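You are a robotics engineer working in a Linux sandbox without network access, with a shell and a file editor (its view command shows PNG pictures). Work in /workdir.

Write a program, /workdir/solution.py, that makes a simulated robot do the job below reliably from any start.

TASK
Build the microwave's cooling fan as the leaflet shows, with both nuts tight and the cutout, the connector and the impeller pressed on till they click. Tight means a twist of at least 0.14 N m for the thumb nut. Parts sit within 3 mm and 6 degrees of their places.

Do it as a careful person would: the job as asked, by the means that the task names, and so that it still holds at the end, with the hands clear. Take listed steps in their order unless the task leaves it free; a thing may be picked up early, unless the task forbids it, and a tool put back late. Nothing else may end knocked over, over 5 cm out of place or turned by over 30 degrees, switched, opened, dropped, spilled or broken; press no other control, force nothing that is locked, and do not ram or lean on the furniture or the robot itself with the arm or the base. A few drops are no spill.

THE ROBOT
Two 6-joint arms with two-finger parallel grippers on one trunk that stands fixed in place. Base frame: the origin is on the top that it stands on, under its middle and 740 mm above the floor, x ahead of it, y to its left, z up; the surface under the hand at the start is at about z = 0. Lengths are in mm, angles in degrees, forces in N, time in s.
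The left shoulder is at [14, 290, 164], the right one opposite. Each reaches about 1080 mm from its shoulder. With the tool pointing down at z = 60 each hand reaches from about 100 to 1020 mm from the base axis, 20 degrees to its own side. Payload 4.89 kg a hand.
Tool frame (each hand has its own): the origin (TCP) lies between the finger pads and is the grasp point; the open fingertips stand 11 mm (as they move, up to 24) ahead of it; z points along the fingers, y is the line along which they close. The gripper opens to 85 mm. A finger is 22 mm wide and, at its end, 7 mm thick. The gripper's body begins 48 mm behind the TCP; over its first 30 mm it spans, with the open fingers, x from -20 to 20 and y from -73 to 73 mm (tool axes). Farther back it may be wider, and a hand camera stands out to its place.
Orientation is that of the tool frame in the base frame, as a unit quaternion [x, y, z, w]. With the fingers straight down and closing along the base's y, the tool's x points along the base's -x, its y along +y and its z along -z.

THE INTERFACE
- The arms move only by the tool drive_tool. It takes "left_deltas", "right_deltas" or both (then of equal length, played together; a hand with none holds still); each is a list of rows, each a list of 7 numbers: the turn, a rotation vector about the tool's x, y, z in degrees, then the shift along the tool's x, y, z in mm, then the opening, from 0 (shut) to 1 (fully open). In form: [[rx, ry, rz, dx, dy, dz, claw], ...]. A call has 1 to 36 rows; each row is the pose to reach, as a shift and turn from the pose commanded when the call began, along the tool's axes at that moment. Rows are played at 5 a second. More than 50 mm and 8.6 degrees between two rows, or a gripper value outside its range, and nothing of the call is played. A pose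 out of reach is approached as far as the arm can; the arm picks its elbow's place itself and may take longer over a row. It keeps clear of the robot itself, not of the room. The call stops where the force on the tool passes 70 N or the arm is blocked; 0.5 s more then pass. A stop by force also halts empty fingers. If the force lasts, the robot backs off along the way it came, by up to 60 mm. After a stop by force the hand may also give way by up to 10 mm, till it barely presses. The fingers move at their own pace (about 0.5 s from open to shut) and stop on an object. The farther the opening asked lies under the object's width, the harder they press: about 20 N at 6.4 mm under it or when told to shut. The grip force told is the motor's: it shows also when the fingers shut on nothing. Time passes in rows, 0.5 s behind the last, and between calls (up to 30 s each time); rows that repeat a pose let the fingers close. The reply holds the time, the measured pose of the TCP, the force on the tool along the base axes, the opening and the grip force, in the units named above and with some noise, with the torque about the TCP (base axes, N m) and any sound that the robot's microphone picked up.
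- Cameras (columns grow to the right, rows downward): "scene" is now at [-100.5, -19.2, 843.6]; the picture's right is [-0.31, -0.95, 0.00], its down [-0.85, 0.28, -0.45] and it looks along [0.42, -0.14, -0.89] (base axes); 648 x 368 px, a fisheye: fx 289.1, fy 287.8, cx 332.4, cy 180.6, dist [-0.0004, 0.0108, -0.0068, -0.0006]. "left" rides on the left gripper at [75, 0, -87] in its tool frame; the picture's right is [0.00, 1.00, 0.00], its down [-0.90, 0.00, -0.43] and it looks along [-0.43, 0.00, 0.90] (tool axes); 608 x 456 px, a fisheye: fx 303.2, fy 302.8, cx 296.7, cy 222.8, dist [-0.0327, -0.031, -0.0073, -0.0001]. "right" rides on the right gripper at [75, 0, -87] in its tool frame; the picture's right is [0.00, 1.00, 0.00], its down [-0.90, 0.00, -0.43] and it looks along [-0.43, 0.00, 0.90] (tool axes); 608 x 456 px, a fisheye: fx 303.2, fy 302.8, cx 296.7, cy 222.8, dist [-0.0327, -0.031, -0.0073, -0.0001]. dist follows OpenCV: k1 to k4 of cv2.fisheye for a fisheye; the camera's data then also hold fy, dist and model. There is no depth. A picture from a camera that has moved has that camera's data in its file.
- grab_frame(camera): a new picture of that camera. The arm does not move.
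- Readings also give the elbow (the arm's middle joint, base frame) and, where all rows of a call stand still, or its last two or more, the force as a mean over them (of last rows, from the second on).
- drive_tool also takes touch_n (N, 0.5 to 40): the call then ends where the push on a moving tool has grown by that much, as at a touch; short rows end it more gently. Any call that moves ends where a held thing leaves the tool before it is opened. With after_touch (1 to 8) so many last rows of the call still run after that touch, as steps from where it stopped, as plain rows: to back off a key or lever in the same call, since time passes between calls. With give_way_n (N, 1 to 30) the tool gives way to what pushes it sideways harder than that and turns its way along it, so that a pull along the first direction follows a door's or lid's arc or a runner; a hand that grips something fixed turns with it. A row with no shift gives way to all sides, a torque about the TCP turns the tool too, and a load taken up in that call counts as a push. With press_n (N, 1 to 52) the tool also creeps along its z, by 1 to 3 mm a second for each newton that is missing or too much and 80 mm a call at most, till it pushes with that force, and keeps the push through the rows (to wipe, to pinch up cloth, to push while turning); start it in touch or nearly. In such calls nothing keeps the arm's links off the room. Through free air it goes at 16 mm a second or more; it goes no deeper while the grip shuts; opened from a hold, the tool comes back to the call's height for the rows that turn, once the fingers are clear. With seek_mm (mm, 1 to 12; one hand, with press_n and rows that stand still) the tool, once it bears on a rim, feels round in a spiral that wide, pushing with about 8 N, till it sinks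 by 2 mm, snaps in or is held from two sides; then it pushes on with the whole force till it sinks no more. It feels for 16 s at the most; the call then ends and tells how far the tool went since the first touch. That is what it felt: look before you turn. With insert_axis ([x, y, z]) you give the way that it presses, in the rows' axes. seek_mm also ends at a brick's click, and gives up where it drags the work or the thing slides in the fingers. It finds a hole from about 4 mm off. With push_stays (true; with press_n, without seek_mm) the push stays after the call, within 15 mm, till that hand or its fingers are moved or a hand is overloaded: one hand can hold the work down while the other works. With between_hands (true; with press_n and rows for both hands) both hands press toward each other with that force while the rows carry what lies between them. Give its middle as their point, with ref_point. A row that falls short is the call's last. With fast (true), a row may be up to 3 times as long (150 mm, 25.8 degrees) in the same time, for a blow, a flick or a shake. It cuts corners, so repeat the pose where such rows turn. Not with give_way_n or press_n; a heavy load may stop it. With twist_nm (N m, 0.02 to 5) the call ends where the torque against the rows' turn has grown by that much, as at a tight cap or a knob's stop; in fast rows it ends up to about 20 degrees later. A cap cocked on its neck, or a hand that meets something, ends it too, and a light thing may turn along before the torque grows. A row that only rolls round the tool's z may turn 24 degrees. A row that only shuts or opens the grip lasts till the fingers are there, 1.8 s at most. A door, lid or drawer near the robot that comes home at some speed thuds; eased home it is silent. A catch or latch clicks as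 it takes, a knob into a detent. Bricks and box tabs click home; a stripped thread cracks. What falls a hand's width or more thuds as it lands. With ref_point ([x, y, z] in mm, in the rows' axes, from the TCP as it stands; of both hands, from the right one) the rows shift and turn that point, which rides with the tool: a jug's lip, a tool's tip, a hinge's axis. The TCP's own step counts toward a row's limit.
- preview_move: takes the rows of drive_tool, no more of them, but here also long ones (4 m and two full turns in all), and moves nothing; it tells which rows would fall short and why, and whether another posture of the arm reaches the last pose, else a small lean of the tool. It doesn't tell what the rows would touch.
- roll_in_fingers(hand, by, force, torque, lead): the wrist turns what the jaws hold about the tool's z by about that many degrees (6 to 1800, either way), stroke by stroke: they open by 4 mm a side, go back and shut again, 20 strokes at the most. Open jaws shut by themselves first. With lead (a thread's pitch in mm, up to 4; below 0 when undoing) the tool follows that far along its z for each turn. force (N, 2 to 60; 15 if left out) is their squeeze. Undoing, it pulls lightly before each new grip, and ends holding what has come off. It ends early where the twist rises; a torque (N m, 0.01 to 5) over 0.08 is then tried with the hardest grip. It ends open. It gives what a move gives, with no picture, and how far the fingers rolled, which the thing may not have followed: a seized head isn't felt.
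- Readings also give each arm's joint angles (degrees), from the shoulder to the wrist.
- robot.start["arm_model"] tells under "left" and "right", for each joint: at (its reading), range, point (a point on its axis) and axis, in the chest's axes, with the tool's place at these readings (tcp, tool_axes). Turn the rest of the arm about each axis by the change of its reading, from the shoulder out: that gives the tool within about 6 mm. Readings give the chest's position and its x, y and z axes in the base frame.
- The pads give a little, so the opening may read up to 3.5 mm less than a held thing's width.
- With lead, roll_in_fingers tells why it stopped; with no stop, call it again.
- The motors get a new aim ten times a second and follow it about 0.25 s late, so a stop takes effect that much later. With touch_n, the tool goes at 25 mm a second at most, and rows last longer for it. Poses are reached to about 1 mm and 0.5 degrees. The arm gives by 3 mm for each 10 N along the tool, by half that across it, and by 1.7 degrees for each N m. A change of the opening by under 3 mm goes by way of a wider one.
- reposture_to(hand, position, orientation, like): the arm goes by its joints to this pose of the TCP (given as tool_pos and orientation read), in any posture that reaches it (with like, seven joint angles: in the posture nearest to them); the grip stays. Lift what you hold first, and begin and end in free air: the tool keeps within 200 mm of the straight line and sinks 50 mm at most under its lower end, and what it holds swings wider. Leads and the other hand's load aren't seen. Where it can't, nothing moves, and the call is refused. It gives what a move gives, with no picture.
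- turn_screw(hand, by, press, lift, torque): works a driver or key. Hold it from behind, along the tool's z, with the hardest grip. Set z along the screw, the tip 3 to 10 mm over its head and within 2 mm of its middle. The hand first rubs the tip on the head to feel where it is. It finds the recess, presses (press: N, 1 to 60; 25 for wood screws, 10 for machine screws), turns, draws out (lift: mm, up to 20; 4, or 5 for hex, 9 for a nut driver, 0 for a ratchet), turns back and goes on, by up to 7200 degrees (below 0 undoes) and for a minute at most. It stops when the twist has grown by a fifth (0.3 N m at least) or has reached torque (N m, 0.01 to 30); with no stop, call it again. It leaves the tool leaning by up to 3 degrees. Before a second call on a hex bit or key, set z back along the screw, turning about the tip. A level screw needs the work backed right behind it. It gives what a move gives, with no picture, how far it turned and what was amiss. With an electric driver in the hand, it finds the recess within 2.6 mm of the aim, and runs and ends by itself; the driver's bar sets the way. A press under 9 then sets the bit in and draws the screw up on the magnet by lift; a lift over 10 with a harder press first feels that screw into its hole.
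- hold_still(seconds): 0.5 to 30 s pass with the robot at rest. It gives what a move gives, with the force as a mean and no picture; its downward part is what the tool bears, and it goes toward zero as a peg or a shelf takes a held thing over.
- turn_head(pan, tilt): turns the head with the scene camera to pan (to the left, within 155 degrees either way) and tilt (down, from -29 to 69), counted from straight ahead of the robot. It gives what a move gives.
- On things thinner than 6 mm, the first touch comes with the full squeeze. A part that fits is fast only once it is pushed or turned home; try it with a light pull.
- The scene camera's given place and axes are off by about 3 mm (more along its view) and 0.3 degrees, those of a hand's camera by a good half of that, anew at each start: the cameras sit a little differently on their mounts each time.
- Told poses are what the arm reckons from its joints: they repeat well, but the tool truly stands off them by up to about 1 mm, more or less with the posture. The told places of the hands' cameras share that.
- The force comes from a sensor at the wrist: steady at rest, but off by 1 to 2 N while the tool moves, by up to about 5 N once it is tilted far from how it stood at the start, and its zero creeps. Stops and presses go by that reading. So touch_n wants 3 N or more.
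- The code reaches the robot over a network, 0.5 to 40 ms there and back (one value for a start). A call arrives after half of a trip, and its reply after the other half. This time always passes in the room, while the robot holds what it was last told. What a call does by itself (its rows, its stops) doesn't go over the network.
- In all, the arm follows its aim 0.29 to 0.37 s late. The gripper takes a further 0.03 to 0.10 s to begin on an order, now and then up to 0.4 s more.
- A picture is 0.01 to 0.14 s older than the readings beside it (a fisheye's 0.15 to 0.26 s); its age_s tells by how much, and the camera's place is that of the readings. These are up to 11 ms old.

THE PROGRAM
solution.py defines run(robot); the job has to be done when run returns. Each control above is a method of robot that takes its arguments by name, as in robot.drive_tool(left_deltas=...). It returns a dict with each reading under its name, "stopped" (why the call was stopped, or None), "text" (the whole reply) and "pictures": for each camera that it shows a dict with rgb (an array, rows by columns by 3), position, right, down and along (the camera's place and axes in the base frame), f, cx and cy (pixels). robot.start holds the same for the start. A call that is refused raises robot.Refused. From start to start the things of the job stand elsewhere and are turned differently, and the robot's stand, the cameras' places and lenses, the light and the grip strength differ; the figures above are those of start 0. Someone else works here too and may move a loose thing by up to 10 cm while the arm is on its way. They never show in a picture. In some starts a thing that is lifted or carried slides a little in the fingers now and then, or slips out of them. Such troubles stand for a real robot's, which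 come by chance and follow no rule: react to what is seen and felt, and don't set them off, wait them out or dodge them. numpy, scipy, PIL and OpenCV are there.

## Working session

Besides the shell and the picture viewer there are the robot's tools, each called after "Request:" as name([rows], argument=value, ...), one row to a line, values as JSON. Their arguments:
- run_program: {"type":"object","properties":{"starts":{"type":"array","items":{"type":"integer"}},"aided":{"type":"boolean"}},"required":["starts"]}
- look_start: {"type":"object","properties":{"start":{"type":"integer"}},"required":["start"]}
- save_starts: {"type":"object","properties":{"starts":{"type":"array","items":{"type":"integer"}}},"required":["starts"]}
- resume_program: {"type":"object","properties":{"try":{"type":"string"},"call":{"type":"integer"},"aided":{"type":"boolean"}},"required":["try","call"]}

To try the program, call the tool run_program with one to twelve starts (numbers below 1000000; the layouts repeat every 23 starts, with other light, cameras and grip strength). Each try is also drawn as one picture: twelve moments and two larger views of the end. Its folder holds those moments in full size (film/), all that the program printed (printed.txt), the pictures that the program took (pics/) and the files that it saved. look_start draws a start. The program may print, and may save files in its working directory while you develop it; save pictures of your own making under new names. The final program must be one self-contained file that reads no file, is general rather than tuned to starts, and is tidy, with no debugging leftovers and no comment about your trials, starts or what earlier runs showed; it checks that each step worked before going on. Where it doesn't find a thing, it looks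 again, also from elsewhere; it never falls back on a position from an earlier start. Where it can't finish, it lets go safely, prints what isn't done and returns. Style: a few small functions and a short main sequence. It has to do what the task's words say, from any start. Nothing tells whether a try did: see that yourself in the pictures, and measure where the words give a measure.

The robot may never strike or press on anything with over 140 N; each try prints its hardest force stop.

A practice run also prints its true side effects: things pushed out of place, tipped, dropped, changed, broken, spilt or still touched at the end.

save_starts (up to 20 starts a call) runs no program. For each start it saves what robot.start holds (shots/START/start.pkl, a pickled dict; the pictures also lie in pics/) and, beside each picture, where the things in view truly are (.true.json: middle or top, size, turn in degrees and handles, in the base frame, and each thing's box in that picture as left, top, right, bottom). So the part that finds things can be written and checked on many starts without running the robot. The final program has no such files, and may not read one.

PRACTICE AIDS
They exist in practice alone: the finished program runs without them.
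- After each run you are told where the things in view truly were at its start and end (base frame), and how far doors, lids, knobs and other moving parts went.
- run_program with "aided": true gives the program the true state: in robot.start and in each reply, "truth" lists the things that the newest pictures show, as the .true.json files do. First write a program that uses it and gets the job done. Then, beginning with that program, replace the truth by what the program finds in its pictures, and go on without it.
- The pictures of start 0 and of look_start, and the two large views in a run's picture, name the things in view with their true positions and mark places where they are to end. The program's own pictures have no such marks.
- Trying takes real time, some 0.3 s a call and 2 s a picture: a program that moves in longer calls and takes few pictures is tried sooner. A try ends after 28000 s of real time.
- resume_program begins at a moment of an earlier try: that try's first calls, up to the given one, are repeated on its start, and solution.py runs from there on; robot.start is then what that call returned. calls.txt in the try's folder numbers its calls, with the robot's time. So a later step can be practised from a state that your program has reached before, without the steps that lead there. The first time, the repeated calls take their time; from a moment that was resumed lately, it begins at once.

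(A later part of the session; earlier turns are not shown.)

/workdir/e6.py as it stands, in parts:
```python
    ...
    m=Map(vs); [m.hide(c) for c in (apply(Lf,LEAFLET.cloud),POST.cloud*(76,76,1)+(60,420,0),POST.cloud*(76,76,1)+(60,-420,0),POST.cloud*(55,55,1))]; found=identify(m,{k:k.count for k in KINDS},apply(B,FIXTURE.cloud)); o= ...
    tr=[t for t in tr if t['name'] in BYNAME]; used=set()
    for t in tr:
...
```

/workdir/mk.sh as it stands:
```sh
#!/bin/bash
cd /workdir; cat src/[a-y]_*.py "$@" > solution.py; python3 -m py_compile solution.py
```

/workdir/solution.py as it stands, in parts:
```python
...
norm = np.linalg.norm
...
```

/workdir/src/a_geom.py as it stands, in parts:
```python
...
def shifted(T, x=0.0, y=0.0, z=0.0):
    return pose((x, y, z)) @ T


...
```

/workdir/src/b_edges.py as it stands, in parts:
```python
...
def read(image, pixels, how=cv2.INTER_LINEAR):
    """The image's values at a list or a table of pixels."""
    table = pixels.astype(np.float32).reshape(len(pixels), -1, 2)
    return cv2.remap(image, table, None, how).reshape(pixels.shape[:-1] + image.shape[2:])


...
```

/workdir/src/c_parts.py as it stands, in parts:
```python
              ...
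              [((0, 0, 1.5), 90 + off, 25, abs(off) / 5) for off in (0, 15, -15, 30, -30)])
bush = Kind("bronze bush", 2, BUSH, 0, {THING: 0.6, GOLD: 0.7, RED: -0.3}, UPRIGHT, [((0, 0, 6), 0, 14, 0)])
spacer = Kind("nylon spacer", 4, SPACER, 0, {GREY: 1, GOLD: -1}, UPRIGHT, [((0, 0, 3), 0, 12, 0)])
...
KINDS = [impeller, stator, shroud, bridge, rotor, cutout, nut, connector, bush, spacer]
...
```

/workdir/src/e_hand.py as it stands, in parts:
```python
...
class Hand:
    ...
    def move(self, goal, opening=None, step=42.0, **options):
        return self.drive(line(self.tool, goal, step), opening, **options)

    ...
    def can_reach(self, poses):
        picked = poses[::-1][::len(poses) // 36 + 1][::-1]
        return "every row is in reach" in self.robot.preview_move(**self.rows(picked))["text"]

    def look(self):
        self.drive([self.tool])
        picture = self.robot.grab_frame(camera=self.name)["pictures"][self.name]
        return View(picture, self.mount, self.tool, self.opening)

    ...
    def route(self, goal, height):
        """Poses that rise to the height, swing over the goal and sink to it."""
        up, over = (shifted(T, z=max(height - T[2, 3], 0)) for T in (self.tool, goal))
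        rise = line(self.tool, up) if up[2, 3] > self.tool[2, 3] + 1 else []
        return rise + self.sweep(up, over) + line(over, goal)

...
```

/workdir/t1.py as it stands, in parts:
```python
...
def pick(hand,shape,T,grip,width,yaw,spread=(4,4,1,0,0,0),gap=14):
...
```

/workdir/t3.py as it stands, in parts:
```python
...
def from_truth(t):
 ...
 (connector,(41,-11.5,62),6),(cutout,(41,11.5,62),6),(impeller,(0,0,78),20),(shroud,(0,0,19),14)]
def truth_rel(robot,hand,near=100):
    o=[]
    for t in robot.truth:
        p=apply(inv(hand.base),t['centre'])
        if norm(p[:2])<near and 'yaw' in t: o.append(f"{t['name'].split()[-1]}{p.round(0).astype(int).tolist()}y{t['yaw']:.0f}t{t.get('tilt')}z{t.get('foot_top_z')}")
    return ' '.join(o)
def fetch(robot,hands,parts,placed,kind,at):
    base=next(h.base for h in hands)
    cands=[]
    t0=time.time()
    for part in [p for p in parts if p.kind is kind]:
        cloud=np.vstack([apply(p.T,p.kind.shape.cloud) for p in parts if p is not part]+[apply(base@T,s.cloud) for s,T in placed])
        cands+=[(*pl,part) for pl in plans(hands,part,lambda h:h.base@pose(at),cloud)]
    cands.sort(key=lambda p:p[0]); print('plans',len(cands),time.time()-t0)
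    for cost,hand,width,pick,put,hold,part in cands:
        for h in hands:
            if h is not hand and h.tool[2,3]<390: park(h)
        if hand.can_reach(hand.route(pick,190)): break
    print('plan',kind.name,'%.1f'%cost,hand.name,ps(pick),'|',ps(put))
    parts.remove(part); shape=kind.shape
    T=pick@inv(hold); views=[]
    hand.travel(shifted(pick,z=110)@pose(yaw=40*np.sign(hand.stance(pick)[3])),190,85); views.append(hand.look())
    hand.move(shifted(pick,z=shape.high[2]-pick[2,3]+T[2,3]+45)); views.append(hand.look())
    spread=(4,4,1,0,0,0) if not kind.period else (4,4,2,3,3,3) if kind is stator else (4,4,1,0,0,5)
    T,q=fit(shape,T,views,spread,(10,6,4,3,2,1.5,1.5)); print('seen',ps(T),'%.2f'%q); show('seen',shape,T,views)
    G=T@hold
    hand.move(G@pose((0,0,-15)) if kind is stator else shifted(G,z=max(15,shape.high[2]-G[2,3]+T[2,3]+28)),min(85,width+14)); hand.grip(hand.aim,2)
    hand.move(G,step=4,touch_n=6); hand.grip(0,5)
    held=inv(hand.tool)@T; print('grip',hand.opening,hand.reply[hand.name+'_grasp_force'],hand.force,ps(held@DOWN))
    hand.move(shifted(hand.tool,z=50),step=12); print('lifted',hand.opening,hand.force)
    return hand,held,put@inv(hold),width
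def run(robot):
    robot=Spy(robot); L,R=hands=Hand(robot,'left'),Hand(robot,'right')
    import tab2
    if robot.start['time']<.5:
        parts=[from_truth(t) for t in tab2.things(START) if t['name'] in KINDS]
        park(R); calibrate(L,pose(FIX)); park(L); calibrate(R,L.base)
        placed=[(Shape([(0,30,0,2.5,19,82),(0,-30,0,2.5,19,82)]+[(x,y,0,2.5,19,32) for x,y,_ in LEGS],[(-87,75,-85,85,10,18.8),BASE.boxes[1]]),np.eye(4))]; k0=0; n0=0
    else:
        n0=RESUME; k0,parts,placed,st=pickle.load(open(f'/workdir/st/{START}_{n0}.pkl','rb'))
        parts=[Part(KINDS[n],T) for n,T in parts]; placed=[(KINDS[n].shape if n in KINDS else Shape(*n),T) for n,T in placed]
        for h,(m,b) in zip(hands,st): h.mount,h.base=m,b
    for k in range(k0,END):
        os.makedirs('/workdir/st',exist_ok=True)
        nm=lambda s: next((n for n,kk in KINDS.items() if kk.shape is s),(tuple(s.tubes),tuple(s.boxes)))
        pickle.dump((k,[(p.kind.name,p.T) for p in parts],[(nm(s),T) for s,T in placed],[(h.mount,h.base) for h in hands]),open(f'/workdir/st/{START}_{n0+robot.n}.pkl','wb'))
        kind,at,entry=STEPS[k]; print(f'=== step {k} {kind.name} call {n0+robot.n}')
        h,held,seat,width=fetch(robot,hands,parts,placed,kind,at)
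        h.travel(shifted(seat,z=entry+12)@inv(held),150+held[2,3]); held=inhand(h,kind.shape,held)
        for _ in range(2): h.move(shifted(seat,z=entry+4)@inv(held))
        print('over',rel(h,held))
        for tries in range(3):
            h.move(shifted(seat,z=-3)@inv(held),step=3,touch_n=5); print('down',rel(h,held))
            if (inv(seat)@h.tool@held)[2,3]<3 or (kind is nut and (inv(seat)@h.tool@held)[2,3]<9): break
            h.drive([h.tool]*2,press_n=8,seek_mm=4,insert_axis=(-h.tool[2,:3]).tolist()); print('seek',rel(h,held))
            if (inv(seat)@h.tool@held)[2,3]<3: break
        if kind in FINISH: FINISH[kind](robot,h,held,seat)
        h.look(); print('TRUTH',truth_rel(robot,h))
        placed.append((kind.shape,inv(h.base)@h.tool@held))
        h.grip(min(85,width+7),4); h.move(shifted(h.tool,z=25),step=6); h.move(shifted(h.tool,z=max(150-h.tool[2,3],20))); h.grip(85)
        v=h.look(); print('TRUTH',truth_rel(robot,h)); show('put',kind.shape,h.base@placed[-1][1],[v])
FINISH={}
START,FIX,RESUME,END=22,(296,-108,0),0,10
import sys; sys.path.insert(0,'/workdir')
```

View /workdir/start0/pics/000_scene.png

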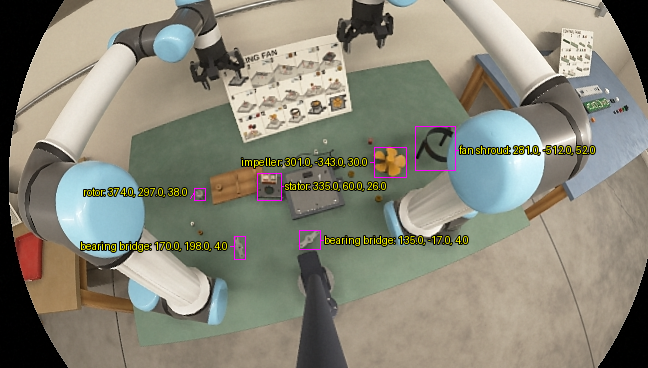

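```bash
cd /workdir; python3 - <<'E'
s=open('t3.py').read()
a=s.index('KINDS={'); b=s.index('STEPS=')
s=s[:a]+s[b:]
s=s.replace("t['name'] in KINDS","t['name'] in BYNAME").replace("KINDS[n]","BYNAME[n]").replace("n in KINDS","n in BYNAME").replace("KINDS.items()","BYNAME.items()")
s=s.replace("(296,-108,0),0,10","(295,-120,0),0,6")
a=s.index('STEPS='); b=s.index('def truth_rel')
s=s[:a]+'''STEPS=[(bridge,(0,0,20),63),(bush,(0,0,21),7),(spacer,(0,30,27.5),55),(spacer,(0,-30,27.5),55),(stator,(0,0,39.5),43),(rotor,(0,0,22),18),
 (spacer,(0,30,55.5),27),(spacer,(0,-30,55.5),27),(bridge,(0,0,63),36),(bush,(0,0,64),35),(nut,(0,30,71),11),(nut,(0,-30,71),11),
 (connector,(41,-11.5,62),6),(cutout,(41,11.5,62),6),(impeller,(0,0,78),20),(shroud,(0,0,20),14)]
'''+s[b:]
open('t3.py','w').write(s)
s=open('src/c_parts.py').read()
s=s.replace("[((0, 0, 6), 0, 14, 0)]","[((0, 0, 8.3), 0, 14, 0)]")
open('src/c_parts.py','w').write(s)
E
./mk.sh dev.py t3.py
```

```text
(no output)
```

Request:
run_program(starts=[22], aided=true)

```text
start 22: the program ran to its end; ended at 374 s after 193 calls; force stops 0; side effects: none; picture: runs/013_start22/film.png
truly, at the start (base frame, mm): stator middle [220.0, 60.0, 17.0], turned -166.0 degrees; rotor middle [235.0, 375.0, 38.0], turned -115.0 degrees; bearing bridge middle [507.0, 130.0, 4.0], turned -93.0 degrees; bronze bush middle [238.0, 200.0, 6.0], turned -92.0 degrees; bearing bridge middle [429.0, -116.0, 4.0], turned -55.0 degrees; bronze bush middle [164.0, 237.0, 6.0], turned 150.0 degrees; nylon spacer middle [170.0, 335.0, 6.0], turned 73.0 degrees; nylon spacer middle [330.0, 269.0, 6.0], turned 129.0 degrees; nylon spacer middle [295.0, 46.0, 6.0], turned -93.0 degrees; nylon spacer middle [446.0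, -28.0, 6.0], turned 160.0 degrees; fan shroud middle [134.0, -595.0, 52.0], turned 84.0 degrees; thumb nut middle [398.0, -317.0, 8.0], turned -84.0 degrees; thumb nut middle [418.0, -201.0, 8.0], turned -142.0 degrees; thermal cutout middle [343.0, -267.0, 9.0], turned 66.0 degrees; motor connector middle [373.0, -323.0, 9.0], turned 30.0 degrees; impeller middle [382.0, -509.0, 20.0], turned 10.0 degrees
truly, at the end (base frame, mm): stator middle [312.0, -120.0, 50.0], turned -90.0 degrees; rotor middle [295.0, -120.0, 60.0], turned 45.0 degrees; bearing bridge middle [507.0, 130.0, 4.0], turned -93.0 degrees; bearing bridge middle [295.0, -121.0, 24.0], turned -90.0 degrees; nylon spacer middle [446.0, -28.0, 6.0], turned 160.0 degrees; fan shroud middle [134.0, -595.0, 52.0], turned 84.0 degrees; thumb nut middle [398.0, -317.0, 8.0], turned -84.0 degrees; thumb nut middle [418.0, -201.0, 8.0], turned -142.0 degrees; thermal cutout middle [343.0, -267.0, 9.0], turned 66.0 degrees; motor connector middle [373.0, -323.0, 9.0], turned 30.0 degrees; impeller middle [382.0, -509.0, 20.0], turned 10.0 degrees; motor lead middle [399.0, -250.0, 5.0]; motor rest middle [388.0, 115.0, 13.0], turned -90.0 degrees; peg stand middle [325.0, -395.0, 11.0], turned -90.0 degrees; leaflet middle [603.0, -216.0, 133.0], turned -95.0 degrees
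 lean [-0.09  0.15] F [0.2 0.5 1.8] open 12.0
TRUTH bush[1, -1, 31]y-165t0z[23.0, 35.0] bridge[1, 0, 26]y-90t0z[20.0, 28.0] spacer[1, -30, 36]y-135t1z[28.0, 40.0]
TRUTH bush[1, -1, 31]y-165t0z[23.0, 35.0] bridge[1, 0, 26]y-90t0z[20.0, 28.0] spacer[1, -30, 36]y-135t0z[28.0, 40.0]
=== step 4 stator call 139
plans 23 0.46430039405822754
plan stator 10.4 right [219.85  60.59  26.45] yaw -76.0 lean [-0.  5.] | [ 312.28 -119.78   56.89] yaw -0.1 lean [-0.02 15.04]
seen [216.08  75.53   1.16] yaw -76.4 lean [ 0.42 -9.89] 0.82
grip 76.0 27.9 [-0.6  0.4  0.7] [12.32  0.59 22.97] yaw -0.1 lean [ -0.2  -15.17]
lifted 76.0 [-0.7  0.1 -4.8]
held [12.58  0.74 22.73] yaw -0.2 lean [ -0.03 -14.83] 0.72 change [ 0.26  0.15 -0.24] [ 0.17  0.34 -0.1 ]
over [ 0.12 -0.61 86.7 ] yaw -0.2 lean [ 0.03 -0.05] F [ 0.1  0.1 -4.6] open 76.0
   [157] stopped in row 8 (right hand): touch
down [-0.37 -0.31 69.6 ] yaw -0.2 lean [ 0.03 -0.05] F [-0.3 -0.2 -4.8] open 76.0
   [158] the right tool went since the first touch: [-0.3, 1.2, -0.8] / stopped in row 2 (right hand): it sank and bears again, or is held from two sides; the commanded pose is now the measured one
seek [-0.68  0.71 39.12] yaw 0.3 lean [-0.37 -0.28] F [ 1.2 -0.4 -3.6] open 76.0
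TRUTH stator[18, 1, 52]y-90t1z[31.0, 69.0] bush[1, -1, 31]y-165t0z[23.0, 35.0] bridge[1, -1, 26]y-90t0z[20.0, 28.0] spacer[1, -30, 36]y-135t1z[28.0, 40.0]
TRUTH stator[18, 0, 52]y-90t0z[31.0, 69.0] bush[1, -1, 31]y-165t0z[23.0, 35.0] bridge[1, -1, 26]y-90t0z[20.0, 28.0] spacer[1, -30, 36]y-135t0z[28.0, 40.0]
=== step 5 rotor call 166
plans 39 3.396439790725708
plan rotor 21.2 left [237.23 373.13  61.82] yaw 140.0 lean [ -0. -15.] | [ 292.43 -117.22   82.51] yaw -60.2 lean [ -0.04 -14.97]
seen [234.08 374.83   0.06] yaw 140.0 lean [0. 0.] 0.76
grip 14.8 27.9 [ 0.4 -0.6  0.5] [13.12  0.31 61.01] yaw 0.1 lean [ 0.02 14.8 ]
lifted 14.8 [-0.2 -0.3 -1.1]
held [13.66 -0.53 61.08] yaw 0.1 lean [-0.01 14.62] 0.71 change [ 0.54 -0.84  0.08] [-0.03 -0.18 -0.04]
over [-0.33 -0.29 44.24] yaw -59.7 lean [0.15 0.18] F [ 1.  -0.7  0.2] open 14.8
   [185] stopped in row 9 (left hand): touch
down [ 0.37 -0.59 22.96] yaw -60.2 lean [ 0.09 -0.3 ] F [ 0.5 -1.5  1.7] open 14.8
TRUTH stator[18, 0, 51]y-90t0z[31.0, 69.0] rotor[1, 0, 61]y45t0z[22.0, 98.0] bush[1, 0, 30]y-163t0z[23.0, 35.0] bridge[1, -1, 25]y-90t0z[20.0, 28.0]
TRUTH stator[18, 0, 51]y-90t0z[31.0, 69.0] rotor[1, 0, 61]y45t0z[22.0, 98.0] bush[1, 0, 30]y-163t0z[23.0, 35.0] bridge[1, -1, 25]y-90t0z[20.0, 28.0]
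```

```bash
cd /workdir; cut -c1-260 runs/013_start22/printed.txt | head -70; ls runs/013_start22/fits
```

```text
cal left [ 293.79 -119.73   -1.31] yaw -0.2 lean [0.01 0.05] 0.80 [-1.12 -0.61 -1.77] [0.11 0.09 0.06]
cal right [ 294.06 -119.75   -1.76] yaw -0.1 lean [-0.02  0.04] 0.84 [-0.03  0.33  1.85] [-0.1  -0.02 -0.01]
=== step 0 bearing bridge call 26
plans 67 3.740697145462036
plan bearing bridge 11.3 right [ 429.   -116.     25.34] yaw 125.0 lean [-0. -0.] | [ 294.09 -119.74   43.58] yaw 89.9 lean [0.04 0.02]
seen [ 427.89 -115.49   -2.29] yaw 34.8 lean [-0. -0.] 0.75
grip 24.8 27.9 [-1.5 -0.2  3.3] [ 0.29 -0.   26.09] yaw 90.0 lean [0.05 0.1 ]
lifted 24.8 [-1.   0.7 -1.5]
held [ 1.03  0.9  26.09] yaw 89.8 lean [-0.16  0.11] 0.65 change [0.74 0.9  0.  ] [-0.01 -0.21 -0.22]
over [ 0.55  0.55 87.28] yaw -0.0 lean [-0.15 -0.09] F [-0.4  0.4  0.2] open 24.8
   [45] stopped in row 5 (right hand): touch
down [ 0.2   0.46 80.37] yaw 0.0 lean [ 0.1  -0.17] F [-0.4 -0.1 -0.4] open 24.8
   [46] the right tool went since the first touch: [-0.5, -1.2, 0.1]
seek [ 0.04 -0.5  19.56] yaw 0.2 lean [ 0.58 -0.17] F [-0.3 12.6  4.8] open 24.8
TRUTH bridge[1, -1, 27]y-90t1z[20.0, 29.0]
TRUTH bridge[1, 0, 26]y-90t0z[20.0, 28.0]
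=== step 1 bronze bush call 54
plans 92 7.771633863449097
plan bronze bush 21.5 left [238.   200.    32.61] yaw -17.0 lean [ 0. -0.] | [ 293.84 -119.74   52.31] yaw -90.2 lean [-0.05  0.01]
seen [236.43 199.58  -0.66] yaw -17.0 lean [-0. -0.] 0.87
grip 13.7 28.1 [ 0.7 -0.9  0.5] [ 0.49  0.35 32.36] yaw 0.3 lean [ 0. -0.]
lifted 13.7 [ 0.2 -1.4 -0.5]
held [-0.14 -1.02 32.35] yaw 0.3 lean [ 0.05 -0.02] 0.56 change [-0.63 -1.38 -0.01] [ 0.05 -0.02 -0.04]
over [ 0.15 -0.21 32.46] yaw -89.6 lean [ 0.17 -0.03] F [ 0.3 -1.7  0.3] open 13.7
   [73] stopped in row 5 (left hand): touch
down [ 0.36 -0.51 22.96] yaw -89.8 lean [ 0.17 -0.02] F [ 0.1 -1.3  0.5] open 13.7
TRUTH bush[1, -1, 30]y-165t0z[23.0, 35.0] bridge[1, 0, 25]y-90t0z[20.0, 28.0]
TRUTH bush[1, -1, 30]y-165t0z[23.0, 35.0] bridge[1, 0, 25]y-90t0z[20.0, 28.0]
=== step 2 nylon spacer call 81
plans 180 20.439586639404297
plan nylon spacer 20.0 left [330.   269.    27.34] yaw -6.0 lean [ 0. -0.] | [293.95 -89.74  53.54] yaw -90.2 lean [-0.05  0.01]
seen [330.6  270.5    0.04] yaw -6.0 lean [0. 0.] 0.32
grip 0.0 22.5 [-0.3 -0.9  0.6] [-0.09  0.09 26.86] yaw -0.2 lean [ 0.22 -0.24]
lifted 0.0 [ 0.5 -0.7 -0.2]
held [-0.09  0.09 26.86] yaw -0.2 lean [ 0.22 -0.24] 0.00 change [0. 0. 0.] [ 0. -0.  0.]
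over [ 0.13 29.49 86.35] yaw -89.9 lean [ 0.08 -0.16] F [ 0.7 -1.2  0.6] open 0.0
   [99] stopped in row 4 (left hand): touch
down [-0.17 30.29 80.25] yaw -89.9 lean [ 0.08 -0.16] F [ 1.  -0.6  1.6] open 0.0
   [100] the left tool went since the first touch: [-2.8, -0.6, 0.0]
seek [-2.75 29.49 80.45] yaw -89.9 lean [ 0.32 -0.57] F [ 3.4 -3.9  6.4] open 0.0
   [101] stopped in row 3 (left hand): touch
down [-3.61 30.06 80.44] yaw -89.9 lean [-0.   -0.41] F [ 2.  -1.7  1.5] open 0.0
   [102] the left tool went since the first touch: [-3.4, 0.6, -5.7] / stopped in row 2 (left hand): it sank and bears again, or is held from two sides; the commanded pose is now the measured one
seek [-7.26 31.02 74.64] yaw -90.3 lean [-0.32 -0.25] F [ 1.1 -1.   1.3] open 0.0
   [103] stopped in row 3 (left hand): touch
down [-7.26 31.02 74.64] yaw -90.4 lean [-0.32 -0.25] F [ 0.7 -1.2  0.9] open 0.0
   [104] the left tool went since the first touch: [-7.4, 3.0, -33.4] / stopped in row 2 (left hand): it sank and bears again, or is held from two sides; the commanded pose is now the measured one
seek [-13.94  34.16  41.24] yaw -90.1 lean [ 1.38 -0.33] F [-0.4 -1.4  1.3] open 0.0
TRUTH bridge[1, 0, 25]y-90t0z[20.0, 28.0]
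TRUTH bush[1, -1, 30]y-165t0z[23.0, 35.0] bridge[1, 0, 25]y-90t0z[20.0, 28.0]
=== step 3 nylon spacer call 112
plans 132 17.098659992218018
plan nylon spacer 20.1 right [295.    46.    27.34] yaw 42.0 lean [-0. -0.] | [ 294.02 -149.73   53.09] yaw -0.1 lean [-0.02  0.04]
seen [293.71  45.88  -1.13] yaw 42.0 lean [-0. -0.] 0.88
grip 12.0 28.1 [-0.6  0.8  0.4] [ 0.6   0.28 27.32] yaw -0.1 lean [-0.38  0.35]
lifted 12.0 [-0.9  0.2  0. ]
held [ 1.23  0.33 27.34] yaw -0.1 lean [-0.35  0.3 ] 0.61 change [0.63 0.05 0.02] [ 0.03 -0.04 -0.02]
over [ -0.1  -29.64  86.  ] yaw -0.4 lean [ 0.37 -0.08] F [-0.6  1.1  0.5] open 12.0
   [131] stopped in row 21 (right hand): touch
down [  0.33 -29.95  28.31] yaw 0.2 lean [-0.09  0.15] F [0.2 0.5 1.8] open 12.0
TRUTH bush[1, -1, 31]y-165t0z[23.0, 35.0] bridge[1, 0, 26]y-90t0z[20.0, 28.0] spacer[1, -30, 36]y-135t1z[28.0, 40.0]
TRUTH bush[1, -1, 31]y-165t0z[23.0, 35.0] bridge[1, 0, 26]y-90t0z[20.0, 28.0] spacer[1, -30, 36]y-135t0z[28.0, 40.0]
=== step 4 stator call 139
plans 23 0.46430039405822754
plan stator 10.4 right [219.85  60.59  26.45] yaw -76.0 lean [-0.  5.] | [ 312.28 -119.78   56.89] yaw -0.1 lean [-0.02 15.04]
seen [216.08  75.53   1.16] yaw -76.4 lean [ 0.42 -9.89] 0.82
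grip 76.0 27.9 [-0.6  0.4  0.7] [12.32  0.59 22.97] yaw -0.1 lean [ -0.2  -15.17]
lifted 76.0 [-0.7  0.1 -4.8]
held [12.58  0.74 22.73] yaw -0.2 lean [ -0.03 -14.83] 0.72 change [ 0.26  0.15 -0.24] [ 0.17  0.34 -0.1 ]
over [ 0.12 -0.61 86.7 ] yaw -0.2 lean [ 0.03 -0.05] F [ 0.1  0.1 -4.6] open 76.0
001_base.png
002_base.png
003_seen.png
004_held.png
005_put.png
006_seen.png
007_held.png
008_put.png
009_seen.png
010_held.png
011_put.png
012_seen.png
013_held.png
014_put.png
015_seen.png
016_held.png
017_put.png
018_seen.png
019_held.png
020_put.png
```

```bash
cd /workdir; python3 - <<'E'
s=open('t3.py').read()
s=s.replace("""    hand.move(shifted(pick,z=shape.high[2]-pick[2,3]+T[2,3]+45)); views.append(hand.look())
""","""    c=min((from_truth(t) for t in robot.truth if t['name']==kind.name),key=lambda p:norm(p.T[:2,3]-T[:2,3]))
    d=c.T[:2,3]-T[:2,3]
    if norm(d)>5:
        print('MOVED',d); pick=shifted(pick,*d); T=shifted(T,*d)
        if kind.period: T=c.T; pick=T@hold
    hand.move(shifted(pick,z=shape.high[2]-pick[2,3]+T[2,3]+45)); views.append(hand.look())
""")
s=s.replace("(bush,(0,0,21),7)","(bush,(0,0,23),7)").replace("27.5","28").replace("39.5","40").replace("55.5","56").replace("(bridge,(0,0,63),36),(bush,(0,0,64),35),(nut,(0,30,71),11),(nut,(0,-30,71),11)","(bridge,(0,0,66),33),(bush,(0,0,69),30),(nut,(0,30,74),10),(nut,(0,-30,74),10)")
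s=s.replace("(295,-120,0),0,6","(295,-120,0),81,11")
s=s.replace("for part in [p for p in parts if p.kind is kind]:","for part in [p for p in parts if p.kind is kind][:1]:")
open('t3.py','w').write(s)
E
./mk.sh dev.py t3.py; ls st
```

```text
22_112.pkl
22_139.pkl
22_166.pkl
22_26.pkl
22_54.pkl
22_58.pkl
22_81.pkl
```

Request:
resume_program(try="013_start22", call=81, aided=true)

```text
start 22: the program ran to its end; ended at 638 s after 266 calls; force stops 0; side effects: none; picture: runs/014_start22/film.png
truly, at the start (base frame, mm): stator middle [220.0, 60.0, 17.0], turned -166.0 degrees; rotor middle [235.0, 375.0, 38.0], turned -115.0 degrees; bearing bridge middle [507.0, 130.0, 4.0], turned -93.0 degrees; bronze bush middle [238.0, 200.0, 6.0], turned -92.0 degrees; bearing bridge middle [429.0, -116.0, 4.0], turned -55.0 degrees; bronze bush middle [164.0, 237.0, 6.0], turned 150.0 degrees; nylon spacer middle [170.0, 335.0, 6.0], turned 73.0 degrees; nylon spacer middle [330.0, 269.0, 6.0], turned 129.0 degrees; nylon spacer middle [295.0, 46.0, 6.0], turned -93.0 degrees; nylon spacer middle [446.0, -28.0, 6.0], turned 160.0 degrees; fan shroud middle [134.0, -595.0, 52.0], turned 84.0 degrees; thumb nut middle [398.0, -317.0, 8.0], turned -84.0 degrees; thumb nut middle [418.0, -201.0, 8.0], turned -142.0 degrees; thermal cutout middle [343.0, -267.0, 9.0], turned 66.0 degrees; motor connector middle [373.0, -323.0, 9.0], turned 30.0 degrees; impeller middle [382.0, -509.0, 20.0], turned 10.0 degrees
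truly, at the end (base frame, mm): stator middle [312.0, -120.0, 49.0], turned -90.0 degrees; rotor middle [294.0, -120.0, 60.0], turned 56.0 degrees; bearing bridge middle [294.0, -120.0, 70.0], turned -90.0 degrees; bearing bridge middle [294.0, -120.0, 24.0], turned -90.0 degrees; nylon spacer middle [334.0, 270.0, 6.0], turned 133.0 degrees; nylon spacer middle [295.0, -90.0, 59.0], turned -139.0 degrees; fan shroud middle [134.0, -595.0, 52.0], turned 84.0 degrees; thumb nut middle [295.0, -90.0, 88.0], turned -3.0 degrees; thumb nut middle [418.0, -201.0, 8.0], turned -142.0 degrees; thermal cutout middle [343.0, -267.0, 9.0], turned 66.0 degrees; motor connector middle [373.0, -323.0, 9.0], turned 30.0 degrees; impeller middle [382.0, -509.0, 20.0], turned 10.0 degrees; motor lead middle [399.0, -250.0, 5.0]; motor rest middle [388.0, 115.0, 13.0], turned -90.0 degrees; leaflet middle [603.0, -216.0, 133.0], turned -95.0 degrees; peg stand middle [325.0, -395.0, 11.0], turned -90.0 degrees
t since the first touch: [-2.2, 1.6, -0.4]
seek [-1.23  0.48 85.44] yaw -59.9 lean [ 0.4  -0.24] F [ 0.4 -0.6  9.1] open 0.0
   [228] stopped in row 3 (left hand): touch
down [-1.67  0.62 85.74] yaw -60.0 lean [ 0.31 -0.28] F [ 0.5 -0.5  2.1] open 0.0
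   [229] the left tool went since the first touch: [-4.7, -1.9, -6.4] / stopped in row 2 (left hand): it sank and bears again, or is held from two sides; the commanded pose is now the measured one
seek [-6.39 -1.26 79.44] yaw -60.0 lean [ 0.21 -0.34] F [ 0.3 -0.5  1.6] open 0.0
   [230] stopped in row 3 (left hand): touch
down [-6.   -1.16 79.44] yaw -60.0 lean [ 0.21 -0.34] F [-1.  -1.2  1.4] open 0.0
   [231] the left tool went since the first touch: [-8.4, -1.7, -18.1] / stopped in row 2 (left hand): it sank and bears again, or is held from two sides; the commanded pose is now the measured one
seek [-14.54  -3.05  61.12] yaw -59.6 lean [ 0.1  -0.24] F [ 0.  -0.7  2. ] open 0.0
TRUTH stator[18, 0, 50]y-90t4z[27.0, 70.0] rotor[1, 0, 61]y53t1z[22.0, 98.0] bridge[1, 0, 72]y-90t7z[65.0, 77.0] bridge[1, 0, 25]y-90t0z[20.0, 28.0] spacer[1, 30, 60]y-139t4z[52.0, 66.0] spacer[1, -30, 60]y-151t4z[52.0, 66.0]
TRUTH stator[18, 0, 50]y-90t4z[27.0, 70.0] rotor[0, 0, 61]y56t0z[22.0, 98.0] bridge[0, 0, 71]y-90t0z[66.0, 74.0] bridge[0, 0, 25]y-90t0z[20.0, 28.0] spacer[1, 30, 60]y-139t4z[52.0, 66.0] spacer[1, -30, 60]y-151t4z[52.0, 66.0]
=== step 10 thumb nut call 320
plans 45 4.141050577163696
plan thumb nut 8.5 right [ 398.01 -317.     30.62] yaw 21.0 lean [ 0. -0.] | [294.2  -89.72 102.35] yaw 104.9 lean [0.04 0.01]
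seen [ 395.88 -316.23    0.16] yaw 21.0 lean [-0. -0.] 0.69
grip 19.9 27.6 [-0.8  0.3  0.8] [-0.3   0.48 29.73] yaw -0.1 lean [-0.32 -0.18]
lifted 19.9 [-0.8  1.1 -1.1]
held [-1.34  0.58 29.68] yaw -0.1 lean [-0.33 -0.27] 0.62 change [-1.04  0.09 -0.05] [-0.02 -0.09  0.05]
over [ 0.3  30.12 88.18] yaw 105.2 lean [0.01 0.09] F [-0.7  1.1 -0.1] open 19.9
   [258] stopped in row 4 (right hand): touch
down [ 0.11 29.73 82.68] yaw 104.8 lean [0.01 0.08] F [-1.1  0.4 -0.2] open 19.9
TRUTH stator[18, 0, 51]y-90t4z[27.0, 70.0] rotor[0, 0, 62]y56t0z[22.0, 98.0] bridge[0, 0, 72]y-90t0z[66.0, 74.0] bridge[0, 0, 26]y-90t0z[20.0, 28.0] spacer[1, 30, 61]y-139t4z[52.0, 66.0] nut[1, 30, 90]y-3t0z[81.0, 96.0]
TRUTH stator[18, 0, 51]y-90t4z[27.0, 70.0] rotor[0, 0, 62]y56t0z[22.0, 98.0] bridge[0, 0, 72]y-90t0z[66.0, 74.0] bridge[0, 0, 26]y-90t0z[20.0, 28.0] spacer[1, 30, 61]y-139t4z[52.0, 66.0] nut[1, 30, 90]y-3t0z[81.0, 96.0]
```

```bash
cd /workdir; cut -c1-230 runs/014_start22/printed.txt | head -90 | grep -v '^plans\|^lifted'
```

```text
=== step 2 nylon spacer call 81
plan nylon spacer 25.1 left [174.17 330.53  29.58] yaw -47.0 lean [-0. 30.] | [295.55 -83.85  56.27] yaw 74.8 lean [ 0.05 30.01]
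seen [168.65 334.33  -0.19] yaw -47.0 lean [0. 0.] 0.48
grip 0.0 23.0 [ 0.3 -0.3 -0.1] [-10.16  -0.79  28.31] yaw -0.0 lean [  0.32 -30.1 ]
held [-10.16  -0.79  28.31] yaw -0.0 lean [  0.32 -30.1 ] 0.00 change [ 0.  0. -0.] [-0. -0.  0.]
over [ 0.02 30.32 86.9 ] yaw 75.2 lean [-0.02 -0.13] F [ 0.  -0.1  1.6] open 0.0
   [22] stopped in row 6 (left hand): touch
down [-0.31 30.76 78.49] yaw 75.2 lean [ 0.07 -0.2 ] F [ 0.3 -0.3  1.2] open 0.0
   [23] the left tool went since the first touch: [2.4, 3.2, -2.3]
seek [ 2.58 33.52 76.61] yaw 75.3 lean [-0.35 -0.02] F [2.  0.2 8.2] open 0.0
   [24] stopped in row 3 (left hand): touch
down [ 2.77 34.06 76.29] yaw 75.2 lean [-0.09 -0.22] F [1.2 0.3 2.1] open 0.0
   [25] the left tool went since the first touch: [-0.5, 0.8, -0.4]
seek [ 1.7  35.21 76.  ] yaw 75.2 lean [-0.18 -0.15] F [0.7 4.2 9.1] open 0.0
   [26] stopped in row 3 (left hand): touch
down [ 1.78 35.32 75.91] yaw 75.3 lean [-0.35 -0.02] F [ 0.5 -0.4  0.6] open 0.0
   [27] the left tool went since the first touch: [-4.9, 7.5, -10.2] / stopped in row 2 (left hand): it sank and bears again, or is held from two sides; the commanded pose is now the measured one
seek [-3.44 42.17 65.7 ] yaw 72.9 lean [-0.28  0.93] F [-0.2 -0.3  2.1] open 0.0
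TRUTH bush[1, -1, 30]y-165t0z[23.0, 35.0] bridge[1, 0, 25]y-90t0z[20.0, 28.0]
TRUTH bush[1, -1, 30]y-165t0z[23.0, 35.0] bridge[1, 0, 25]y-90t0z[20.0, 28.0]
=== step 3 nylon spacer call 116
plan nylon spacer 20.5 left [327.12 268.54  29.36] yaw 9.0 lean [  0. -15.] | [ 292.29 -147.21   56.05] yaw -60.2 lean [ -0.04 -14.97]
seen [327.75 269.12  -0.65] yaw 9.0 lean [-0. -0.] 0.90
   [46] left hand out of reach, approached as far as the arm can: row 3 (row 3: the arm would meet the robot's body; short by 4.0 mm and 0.0 degrees)
grip 0.0 21.4 [ 0.5 -1.1  1.1] [ 6.49  0.05 36.53] yaw 0.0 lean [ 0.06 15.34]
held [ 6.78  0.41 36.53] yaw 0.2 lean [ 0.04 15.35] 0.33 change [0.29 0.37 0.  ] [-0.02  0.01  0.14]
over [ -0.7  -30.37  87.3 ] yaw -60.0 lean [ 0.17 -0.27] F [ 0.3 -0.1  1. ] open 0.0
   [54] stopped in row 8 (left hand): touch
down [ -0.68 -30.07  70.1 ] yaw -60.0 lean [ 0.17 -0.27] F [ 0.3 -1.3  2.4] open 0.0
   [55] the left tool went since the first touch: [-2.6, 0.3, -0.5]
seek [ -3.26 -29.25  69.78] yaw -60.0 lean [0.45 0.15] F [2.1 1.3 8.3] open 0.0
   [56] stopped in row 3 (left hand): touch
down [ -3.87 -28.88  69.77] yaw -60.1 lean [0.3 0.2] F [ 1.2 -0.8  1.9] open 0.0
   [57] the left tool went since the first touch: [-3.2, -0.4, -6.1] / stopped in row 2 (left hand): it sank and bears again, or is held from two sides; the commanded pose is now the measured one
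seek [ -8.02 -29.77  63.21] yaw -60.8 lean [ 0.39 -0.47] F [-0.1  0.   1.4] open 0.0
   [58] stopped in row 3 (left hand): touch
down [ -7.92 -29.97  63.21] yaw -60.7 lean [ 0.38 -0.48] F [ 0.2 -0.6  1.3] open 0.0
   [59] the left tool went since the first touch: [-6.6, 5.2, -50.3] / stopped in row 2 (left hand): it sank and bears again, or is held from two sides; the commanded pose is now the measured one
seek [-14.1  -25.09  13.03] yaw -59.8 lean [ 0.54 -0.98] F [0.4 0.2 1.6] open 0.0
TRUTH bush[1, -1, 30]y-165t0z[23.0, 35.0] bridge[1, -1, 25]y-90t0z[20.0, 28.0]
TRUTH bush[1, 0, 30]y-165t0z[23.0, 35.0] bridge[1, 0, 25]y-90t0z[20.0, 28.0]
=== step 4 stator call 148
plan stator 17.7 right [219.85  60.59  26.45] yaw -76.0 lean [-0.  5.] | [ 312.28 -119.78   57.39] yaw -0.1 lean [-0.02 15.04]
seen [216.02  75.4    1.41] yaw -76.3 lean [  0.28 -10.26] 0.81
grip 76.0 27.8 [-0.1  1.6  0.5] [12.13 -0.29 23.  ] yaw -0.2 lean [ -0.02 -15.13]
held [12.35  0.58 22.96] yaw 0.1 lean [  0.09 -15.02] 0.72 change [ 0.22  0.87 -0.04] [0.11 0.11 0.28]
over [ 0.64 -0.   86.86] yaw -0.3 lean [-0.14 -0.12] F [-0.4  0.4 -4.3] open 76.0
   [86] stopped in row 17 (right hand): touch
down [-0.43 -0.41 39.37] yaw 0.2 lean [ 0.28 -0.12] F [ 0.   0.3 -3.3] open 76.0
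TRUTH stator[18, 0, 52]y-90t0z[32.0, 69.0] bush[1, 0, 31]y-165t0z[23.0, 35.0] bridge[1, 0, 26]y-90t0z[20.0, 28.0]
TRUTH stator[18, 0, 51]y-90t4z[27.0, 70.0] bush[1, 0, 31]y-165t0z[23.0, 35.0] bridge[1, 0, 26]y-90t0z[20.0, 28.0]
=== step 5 rotor call 175
plan rotor 22.2 left [237.23 373.13  61.82] yaw 140.0 lean [ -0. -15.] | [ 292.43 -117.22   82.51] yaw -60.2 lean [ -0.04 -14.97]
seen [233.85 375.13  -0.27] yaw 140.0 lean [-0.  0.] 0.75
grip 14.8 28.1 [-0.1 -0.5  2. ] [13.53  0.06 60.74] yaw 0.0 lean [-0.13 15.09]
held [14.12 -0.87 60.73] yaw -0.5 lean [-0.04 15.13] 0.70 change [ 0.59 -0.94 -0.  ] [ 0.09  0.04 -0.54]
over [ 0.19 -0.69 43.99] yaw -60.4 lean [ 0.3  -0.19] F [ 0.5 -1.  -0.5] open 14.8
   [113] stopped in row 9 (left hand): touch
down [ 0.26 -0.18 22.79] yaw -59.9 lean [-0.1   0.16] F [ 0.6 -0.8  1.9] open 14.8
TRUTH stator[18, 0, 50]y-90t4z[27.0, 70.0] rotor[1, 0, 61]y44t0z[22.0, 98.0] bush[1, 0, 30]y-165t0z[23.0, 35.0] bridge[1, 0, 25]y-90t0z[20.0, 28.0]
TRUTH stator[18, 0, 50]y-90t4z[27.0, 70.0] rotor[1, 0, 61]y44t0z[22.0, 98.0] bush[1, 0, 30]y-165t0z[23.0, 35.0] bridge[1, 0, 25]y-90t0z[20.0, 28.0]
=== step 6 nylon spacer call 202
plan nylon spacer 16.0 left [295.    46.    27.34] yaw -33.0 lean [-0. -0.] | [293.98 -89.74  82.04] yaw -75.2 lean [-0.05  0.02]
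seen [293.25  46.22  -0.15] yaw -33.0 lean [ 0. -0.] 0.93
grip 11.5 27.7 [ 0.3 -1.3  0.7] [-0.17 -0.45 27.35] yaw 0.0 lean [0.03 0.11]
held [-0.71 -0.61 27.33] yaw -0.0 lean [0.02 0.11] 0.58 change [-0.53 -0.17 -0.02] [-0.02 -0.   -0.02]
over [ 0.32 29.55 87.67] yaw -74.7 lean [0.29 0.14] F [ 1.4 -0.1  0.1] open 11.5
   [139] stopped in row 5 (left hand): touch
down [ 0.22 29.85 81.87] yaw -74.9 lean [0.29 0.14] F [ 0.8 -1.2 -0.2] open 11.5
   [140] the left tool went since the first touch: [-0.3, 1.2, -0.2] / stopped in row 2 (left hand): it sank and bears again, or is held from two sides; the commanded pose is now the measured one
seek [-0.01 30.94 53.98] yaw -74.8 lean [ 0.2  -0.51] F [ 0.7 -0.7  0.8] open 11.2
TRUTH stator[18, 0, 50]y-90t4z[27.0, 70.0] rotor[1, 0, 61]y44t0z[22.0, 98.0] bush[1, 0, 30]y-165t0z[23.0, 35.0] bridge[1, 0, 25]y-90t0z[20.0, 28.0] spacer[1, 30, 60]y-140t1z[53.0, 65.0]
TRUTH stator[18, 0, 50]y-90t4z[27.0, 70.0] rotor[1, 0, 61]y44t0z[22.0, 98.0] bush[1, 0, 30]y-165t0z[23.0, 35.0] bridge[1, 0, 25]y-90t0z[20.0, 28.0] spacer[1, 30, 60]y-139t4z[52.0, 66.0]
=== step 7 nylon spacer call 229
plan nylon spacer 14.4 right [446.   -28.    27.34] yaw 25.0 lean [-0. -0.] | [ 294.04 -149.72   81.59] yaw 74.9 lean [0.03 0.03]
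seen [444.76 -28.25  -0.67] yaw 25.0 lean [-0. -0.] 0.95
grip 12.0 27.8 [-0.3  0.   0.8] [-0.25 -0.03 27.07] yaw -0.0 lean [-0.17 -0.27]
held [-0.54  0.52 27.07] yaw -0.1 lean [-0.15 -0.29] 0.64 change [-0.29  0.55 -0.01] [ 0.03 -0.02 -0.01]
```

```bash
cd /workdir; python3 - <<'E'
import cv2,numpy as np
ims=[cv2.imread(f) for f in ['runs/013_start22/fits/009_seen.png','runs/014_start22/fits/001_seen.png','runs/014_start22/fits/004_seen.png']]
cv2.imwrite('v/a.png',cv2.resize(np.vstack(ims),None,fx=.8,fy=.8))
E
sed -n 1,30p runs/014_start22/calls.txt | cut -c1-200; sed -n 82,135p runs/014_start22/calls.txt | cut -c1-160
```

```text
1 2.7 s drive_tool
2 8.8 s drive_tool
3 9.6 s drive_tool
4 9.6 s grab_frame
5 12.9 s drive_tool
6 13.8 s drive_tool
7 13.8 s grab_frame
8 17.0 s drive_tool
9 17.9 s drive_tool
10 17.9 s grab_frame
11 21.2 s drive_tool
12 22.0 s drive_tool
13 22.0 s grab_frame
14 28.0 s drive_tool
15 32.7 s drive_tool
16 33.6 s drive_tool
17 33.6 s grab_frame
18 36.9 s drive_tool
19 37.7 s drive_tool
20 37.7 s grab_frame
21 41.0 s drive_tool
22 41.8 s drive_tool
23 41.8 s grab_frame
24 45.1 s drive_tool
25 46.0 s drive_tool
26 46.0 s grab_frame
27 49.9 s preview_move
28 49.9 s preview_move
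29 53.3 s drive_tool
30 54.2 s drive_tool
82 155.7 s drive_tool
83 155.7 s preview_move
84 155.7 s preview_move
85 155.7 s preview_move
86 155.7 s preview_move
87 160.0 s drive_tool
88 160.8 s drive_tool
89 160.9 s grab_frame
90 162.7 s drive_tool
91 163.6 s drive_tool
92 163.6 s grab_frame
93 165.2 s drive_tool
94 166.2 s drive_tool
95 167.7 s drive_tool
96 169.6 s drive_tool
97 171.2 s drive_tool
98 176.1 s drive_tool
99 176.9 s drive_tool
100 176.9 s grab_frame
101 177.8 s drive_tool
102 178.7 s drive_tool
103 180.4 s drive_tool
104 197.6 s drive_tool
105 198.6 s drive_tool
106 215.9 s drive_tool
107 217.0 s drive_tool
108 227.2 s drive_tool
109 228.1 s drive_tool
110 228.1 s grab_frame
111 229.8 s drive_tool
112 231.4 s drive_tool
113 232.3 s drive_tool
114 234.0 s drive_tool
115 234.8 s drive_tool
116 234.8 s grab_frame
117 239.7 s preview_move
118 239.7 s preview_move
119 244.0 s drive_tool
120 244.9 s drive_tool
121 244.9 s grab_frame
122 246.8 s drive_tool
123 247.6 s drive_tool
124 247.6 s grab_frame
125 249.2 s drive_tool
126 250.2 s drive_tool
127 251.5 s drive_tool
128 253.4 s drive_tool
129 255.0 s drive_tool
130 259.3 s drive_tool
131 260.2 s drive_tool
132 260.2 s grab_frame
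133 261.1 s drive_tool
134 261.9 s drive_tool
135 264.0 s drive_tool
```

View /workdir/v/a.png

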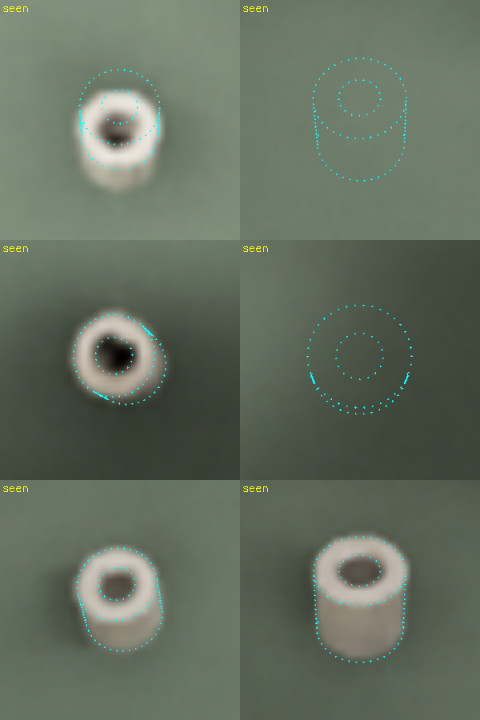

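```bash
cd /workdir; python3 - <<'E'
s=open('t3.py').read()
a=s.index("    c=min((from_truth(t)"); b=s.index("    spread=(4,4,1,0,0,0) if")
s=s[:a]+'''    for _ in range(3):
        hand.move(shifted(pick,z=shape.high[2]-pick[2,3]+T[2,3]+45)); views.append(hand.look())
        c=min((from_truth(t) for t in robot.truth if t['name']==kind.name),key=lambda p:norm(p.T[:2,3]-T[:2,3]))
        d=c.T[:2,3]-T[:2,3]
        if norm(d)<5: break
        print('MOVED',d); part.T=c.T; parts.append(part); hand.move(shifted(hand.tool,z=80))
        return fetch(robot,hands,parts,placed,kind,at)
'''+s[b:]
s=s.replace("if hand.can_reach(hand.route(pick,190)): break","if hand.can_reach(hand.route(pick,190)+[shifted(pick,*((hand.foot-pick[:2,3])/norm(hand.foot-pick[:2,3])*8),-2)]): break")
s=s.replace("(295,-120,0),81,11","(295,-120,0),81,10")
open('t3.py','w').write(s)
E
./mk.sh dev.py t3.py
```

```text
(no output)
```

Request:
resume_program(try="013_start22", call=81, aided=true)

```text
start 22: the program ran to its end; ended at 518 s after 244 calls; force stops 0; side effects: none; picture: runs/015_start22/film.png
truly, at the start (base frame, mm): stator middle [220.0, 60.0, 17.0], turned -166.0 degrees; rotor middle [235.0, 375.0, 38.0], turned -115.0 degrees; bearing bridge middle [507.0, 130.0, 4.0], turned -93.0 degrees; bronze bush middle [238.0, 200.0, 6.0], turned -92.0 degrees; bearing bridge middle [429.0, -116.0, 4.0], turned -55.0 degrees; bronze bush middle [164.0, 237.0, 6.0], turned 150.0 degrees; nylon spacer middle [170.0, 335.0, 6.0], turned 73.0 degrees; nylon spacer middle [330.0, 269.0, 6.0], turned 129.0 degrees; nylon spacer middle [295.0, 46.0, 6.0], turned -93.0 degrees; nylon spacer middle [446.0, -28.0, 6.0], turned 160.0 degrees; fan shroud middle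 [134.0, -595.0, 52.0], turned 84.0 degrees; thumb nut middle [398.0, -317.0, 8.0], turned -84.0 degrees; thumb nut middle [418.0, -201.0, 8.0], turned -142.0 degrees; thermal cutout middle [343.0, -267.0, 9.0], turned 66.0 degrees; motor connector middle [373.0, -323.0, 9.0], turned 30.0 degrees; impeller middle [382.0, -509.0, 20.0], turned 10.0 degrees
truly, at the end (base frame, mm): stator middle [313.0, -120.0, 50.0], turned -90.0 degrees; rotor middle [295.0, -120.0, 60.0], turned 89.0 degrees; bearing bridge middle [295.0, -120.0, 72.0], turned 90.0 degrees; bearing bridge middle [295.0, -120.0, 24.0], turned -90.0 degrees; bronze bush middle [295.0, -120.0, 77.0], turned 30.0 degrees; nylon spacer middle [295.0, -150.0, 62.0], turned 114.0 degrees; nylon spacer middle [295.0, -90.0, 62.0], turned -180.0 degrees; fan shroud middle [134.0, -595.0, 52.0], turned 84.0 degrees; thumb nut middle [398.0, -317.0, 8.0], turned -84.0 degrees; thumb nut middle [418.0, -201.0, 8.0], turned -142.0 degrees; thermal cutout middle [343.0, -267.0, 9.0], turned 66.0 degrees; motor connector middle [373.0, -323.0, 9.0], turned 30.0 degrees; impeller middle [382.0, -509.0, 20.0], turned 10.0 degrees; motor lead middle [399.0, -250.0, 5.0]; motor rest middle [388.0, 115.0, 13.0], turned -90.0 degrees; peg stand middle [325.0, -395.0, 11.0], turned -90.0 degrees
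[2, -30, 63]y114t1z[56.0, 68.0] spacer[1, 30, 63]y180t0z[56.0, 68.0]
TRUTH stator[19, 0, 51]y-90t0z[31.0, 69.0] rotor[1, 0, 61]y89t0z[22.0, 98.0] bridge[1, 0, 25]y-90t0z[20.0, 28.0] spacer[1, -30, 63]y114t0z[56.0, 68.0] spacer[1, 30, 63]y180t0z[56.0, 68.0]
=== step 8 bearing bridge call 266
plans 107 2.0069167613983154
plan bearing bridge 14.2 left [507.   130.    25.34] yaw 87.0 lean [-0. -0.] | [ 293.88 -119.74   90.04] yaw -90.2 lean [-0.05  0.01]
seen [505.68 130.28  -1.52] yaw -3.5 lean [-0. -0.] 0.72
grip 24.8 27.4 [ 0.3 -0.5 -0.1] [-0.1  -0.15 25.32] yaw 89.9 lean [-0.49 -0.15]
lifted 24.8 [ 0.4 -0.6 -1.2]
held [-0.33 -1.34 25.35] yaw 89.9 lean [-0.5  -0.17] 0.66 change [-0.23 -1.19  0.03] [ 0.02 -0.01  0.04]
over [ -0.57  -0.06 103.56] yaw -179.8 lean [-0.22 -0.2 ] F [ 0.1 -1.1 -0.4] open 24.8
   [204] stopped in row 14 (left hand): touch
down [ 0.38 -0.3  66.95] yaw 180.0 lean [0.1  0.29] F [ 0.3 -0.8  1.3] open 24.8
TRUTH stator[19, 0, 51]y-90t0z[31.0, 69.0] rotor[1, 0, 61]y89t0z[22.0, 98.0] bridge[1, 0, 73]y90t0z[68.0, 76.0] bridge[1, 0, 25]y-90t0z[20.0, 28.0] spacer[1, 30, 63]y180t0z[56.0, 68.0]
TRUTH stator[19, 0, 51]y-90t0z[31.0, 69.0] rotor[1, 0, 61]y89t0z[22.0, 98.0] bridge[2, 0, 73]y90t0z[68.0, 76.0] bridge[1, 0, 25]y-90t0z[20.0, 28.0] spacer[1, 30, 63]y180t0z[56.0, 68.0]
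=== step 9 bronze bush call 293
plans 44 3.3955228328704834
plan bronze bush 22.2 left [163.25 234.19  34.63] yaw 75.0 lean [  0. -15.] | [ 291.84 -117.68  102.33] yaw -45.2 lean [ -0.03 -14.96]
seen [162.54 236.86  -0.67] yaw 75.0 lean [-0. -0.] 0.79
grip 13.7 27.5 [ 0.5 -0.6  0.5] [ 5.82 -0.47 34.42] yaw 0.2 lean [ 0.09 14.82]
lifted 13.7 [ 0.3 -1.6 -1. ]
held [ 5.26 -0.45 34.42] yaw 0.1 lean [ 0.09 14.79] 0.61 change [-0.56  0.02  0.  ] [ 0.   -0.03 -0.02]
over [ -0.23  -1.02 103.1 ] yaw -45.0 lean [-0.2  -0.38] F [ 0.6 -0.6  0.5] open 13.7
   [236] stopped in row 13 (left hand): touch
down [ 0.41  0.11 71.07] yaw -45.0 lean [0.09 0.11] F [ 1.  -0.5  1.3] open 13.7
TRUTH stator[19, 0, 51]y-90t0z[31.0, 69.0] rotor[1, 0, 61]y89t1z[22.0, 98.0] bridge[1, 0, 73]y90t0z[68.0, 76.0] bridge[1, 0, 25]y-90t0z[20.0, 28.0] bush[0, 0, 78]y30t2z[70.0, 83.0] spacer[1, -30, 63]y114t0z[56.0, 68.0] spacer[1, 30, 63]y179t0z[56.0, 68.0]
TRUTH stator[19, 0, 51]y-90t0z[31.0, 69.0] rotor[1, 0, 61]y89t0z[22.0, 98.0] bridge[1, 0, 73]y90t0z[68.0, 76.0] bridge[1, 0, 25]y-90t0z[20.0, 28.0] bush[1, 0, 78]y30t0z[71.0, 83.0] spacer[1, -30, 63]y114t0z[56.0, 68.0] spacer[1, 30, 63]y-180t0z[56.0, 68.0]
```

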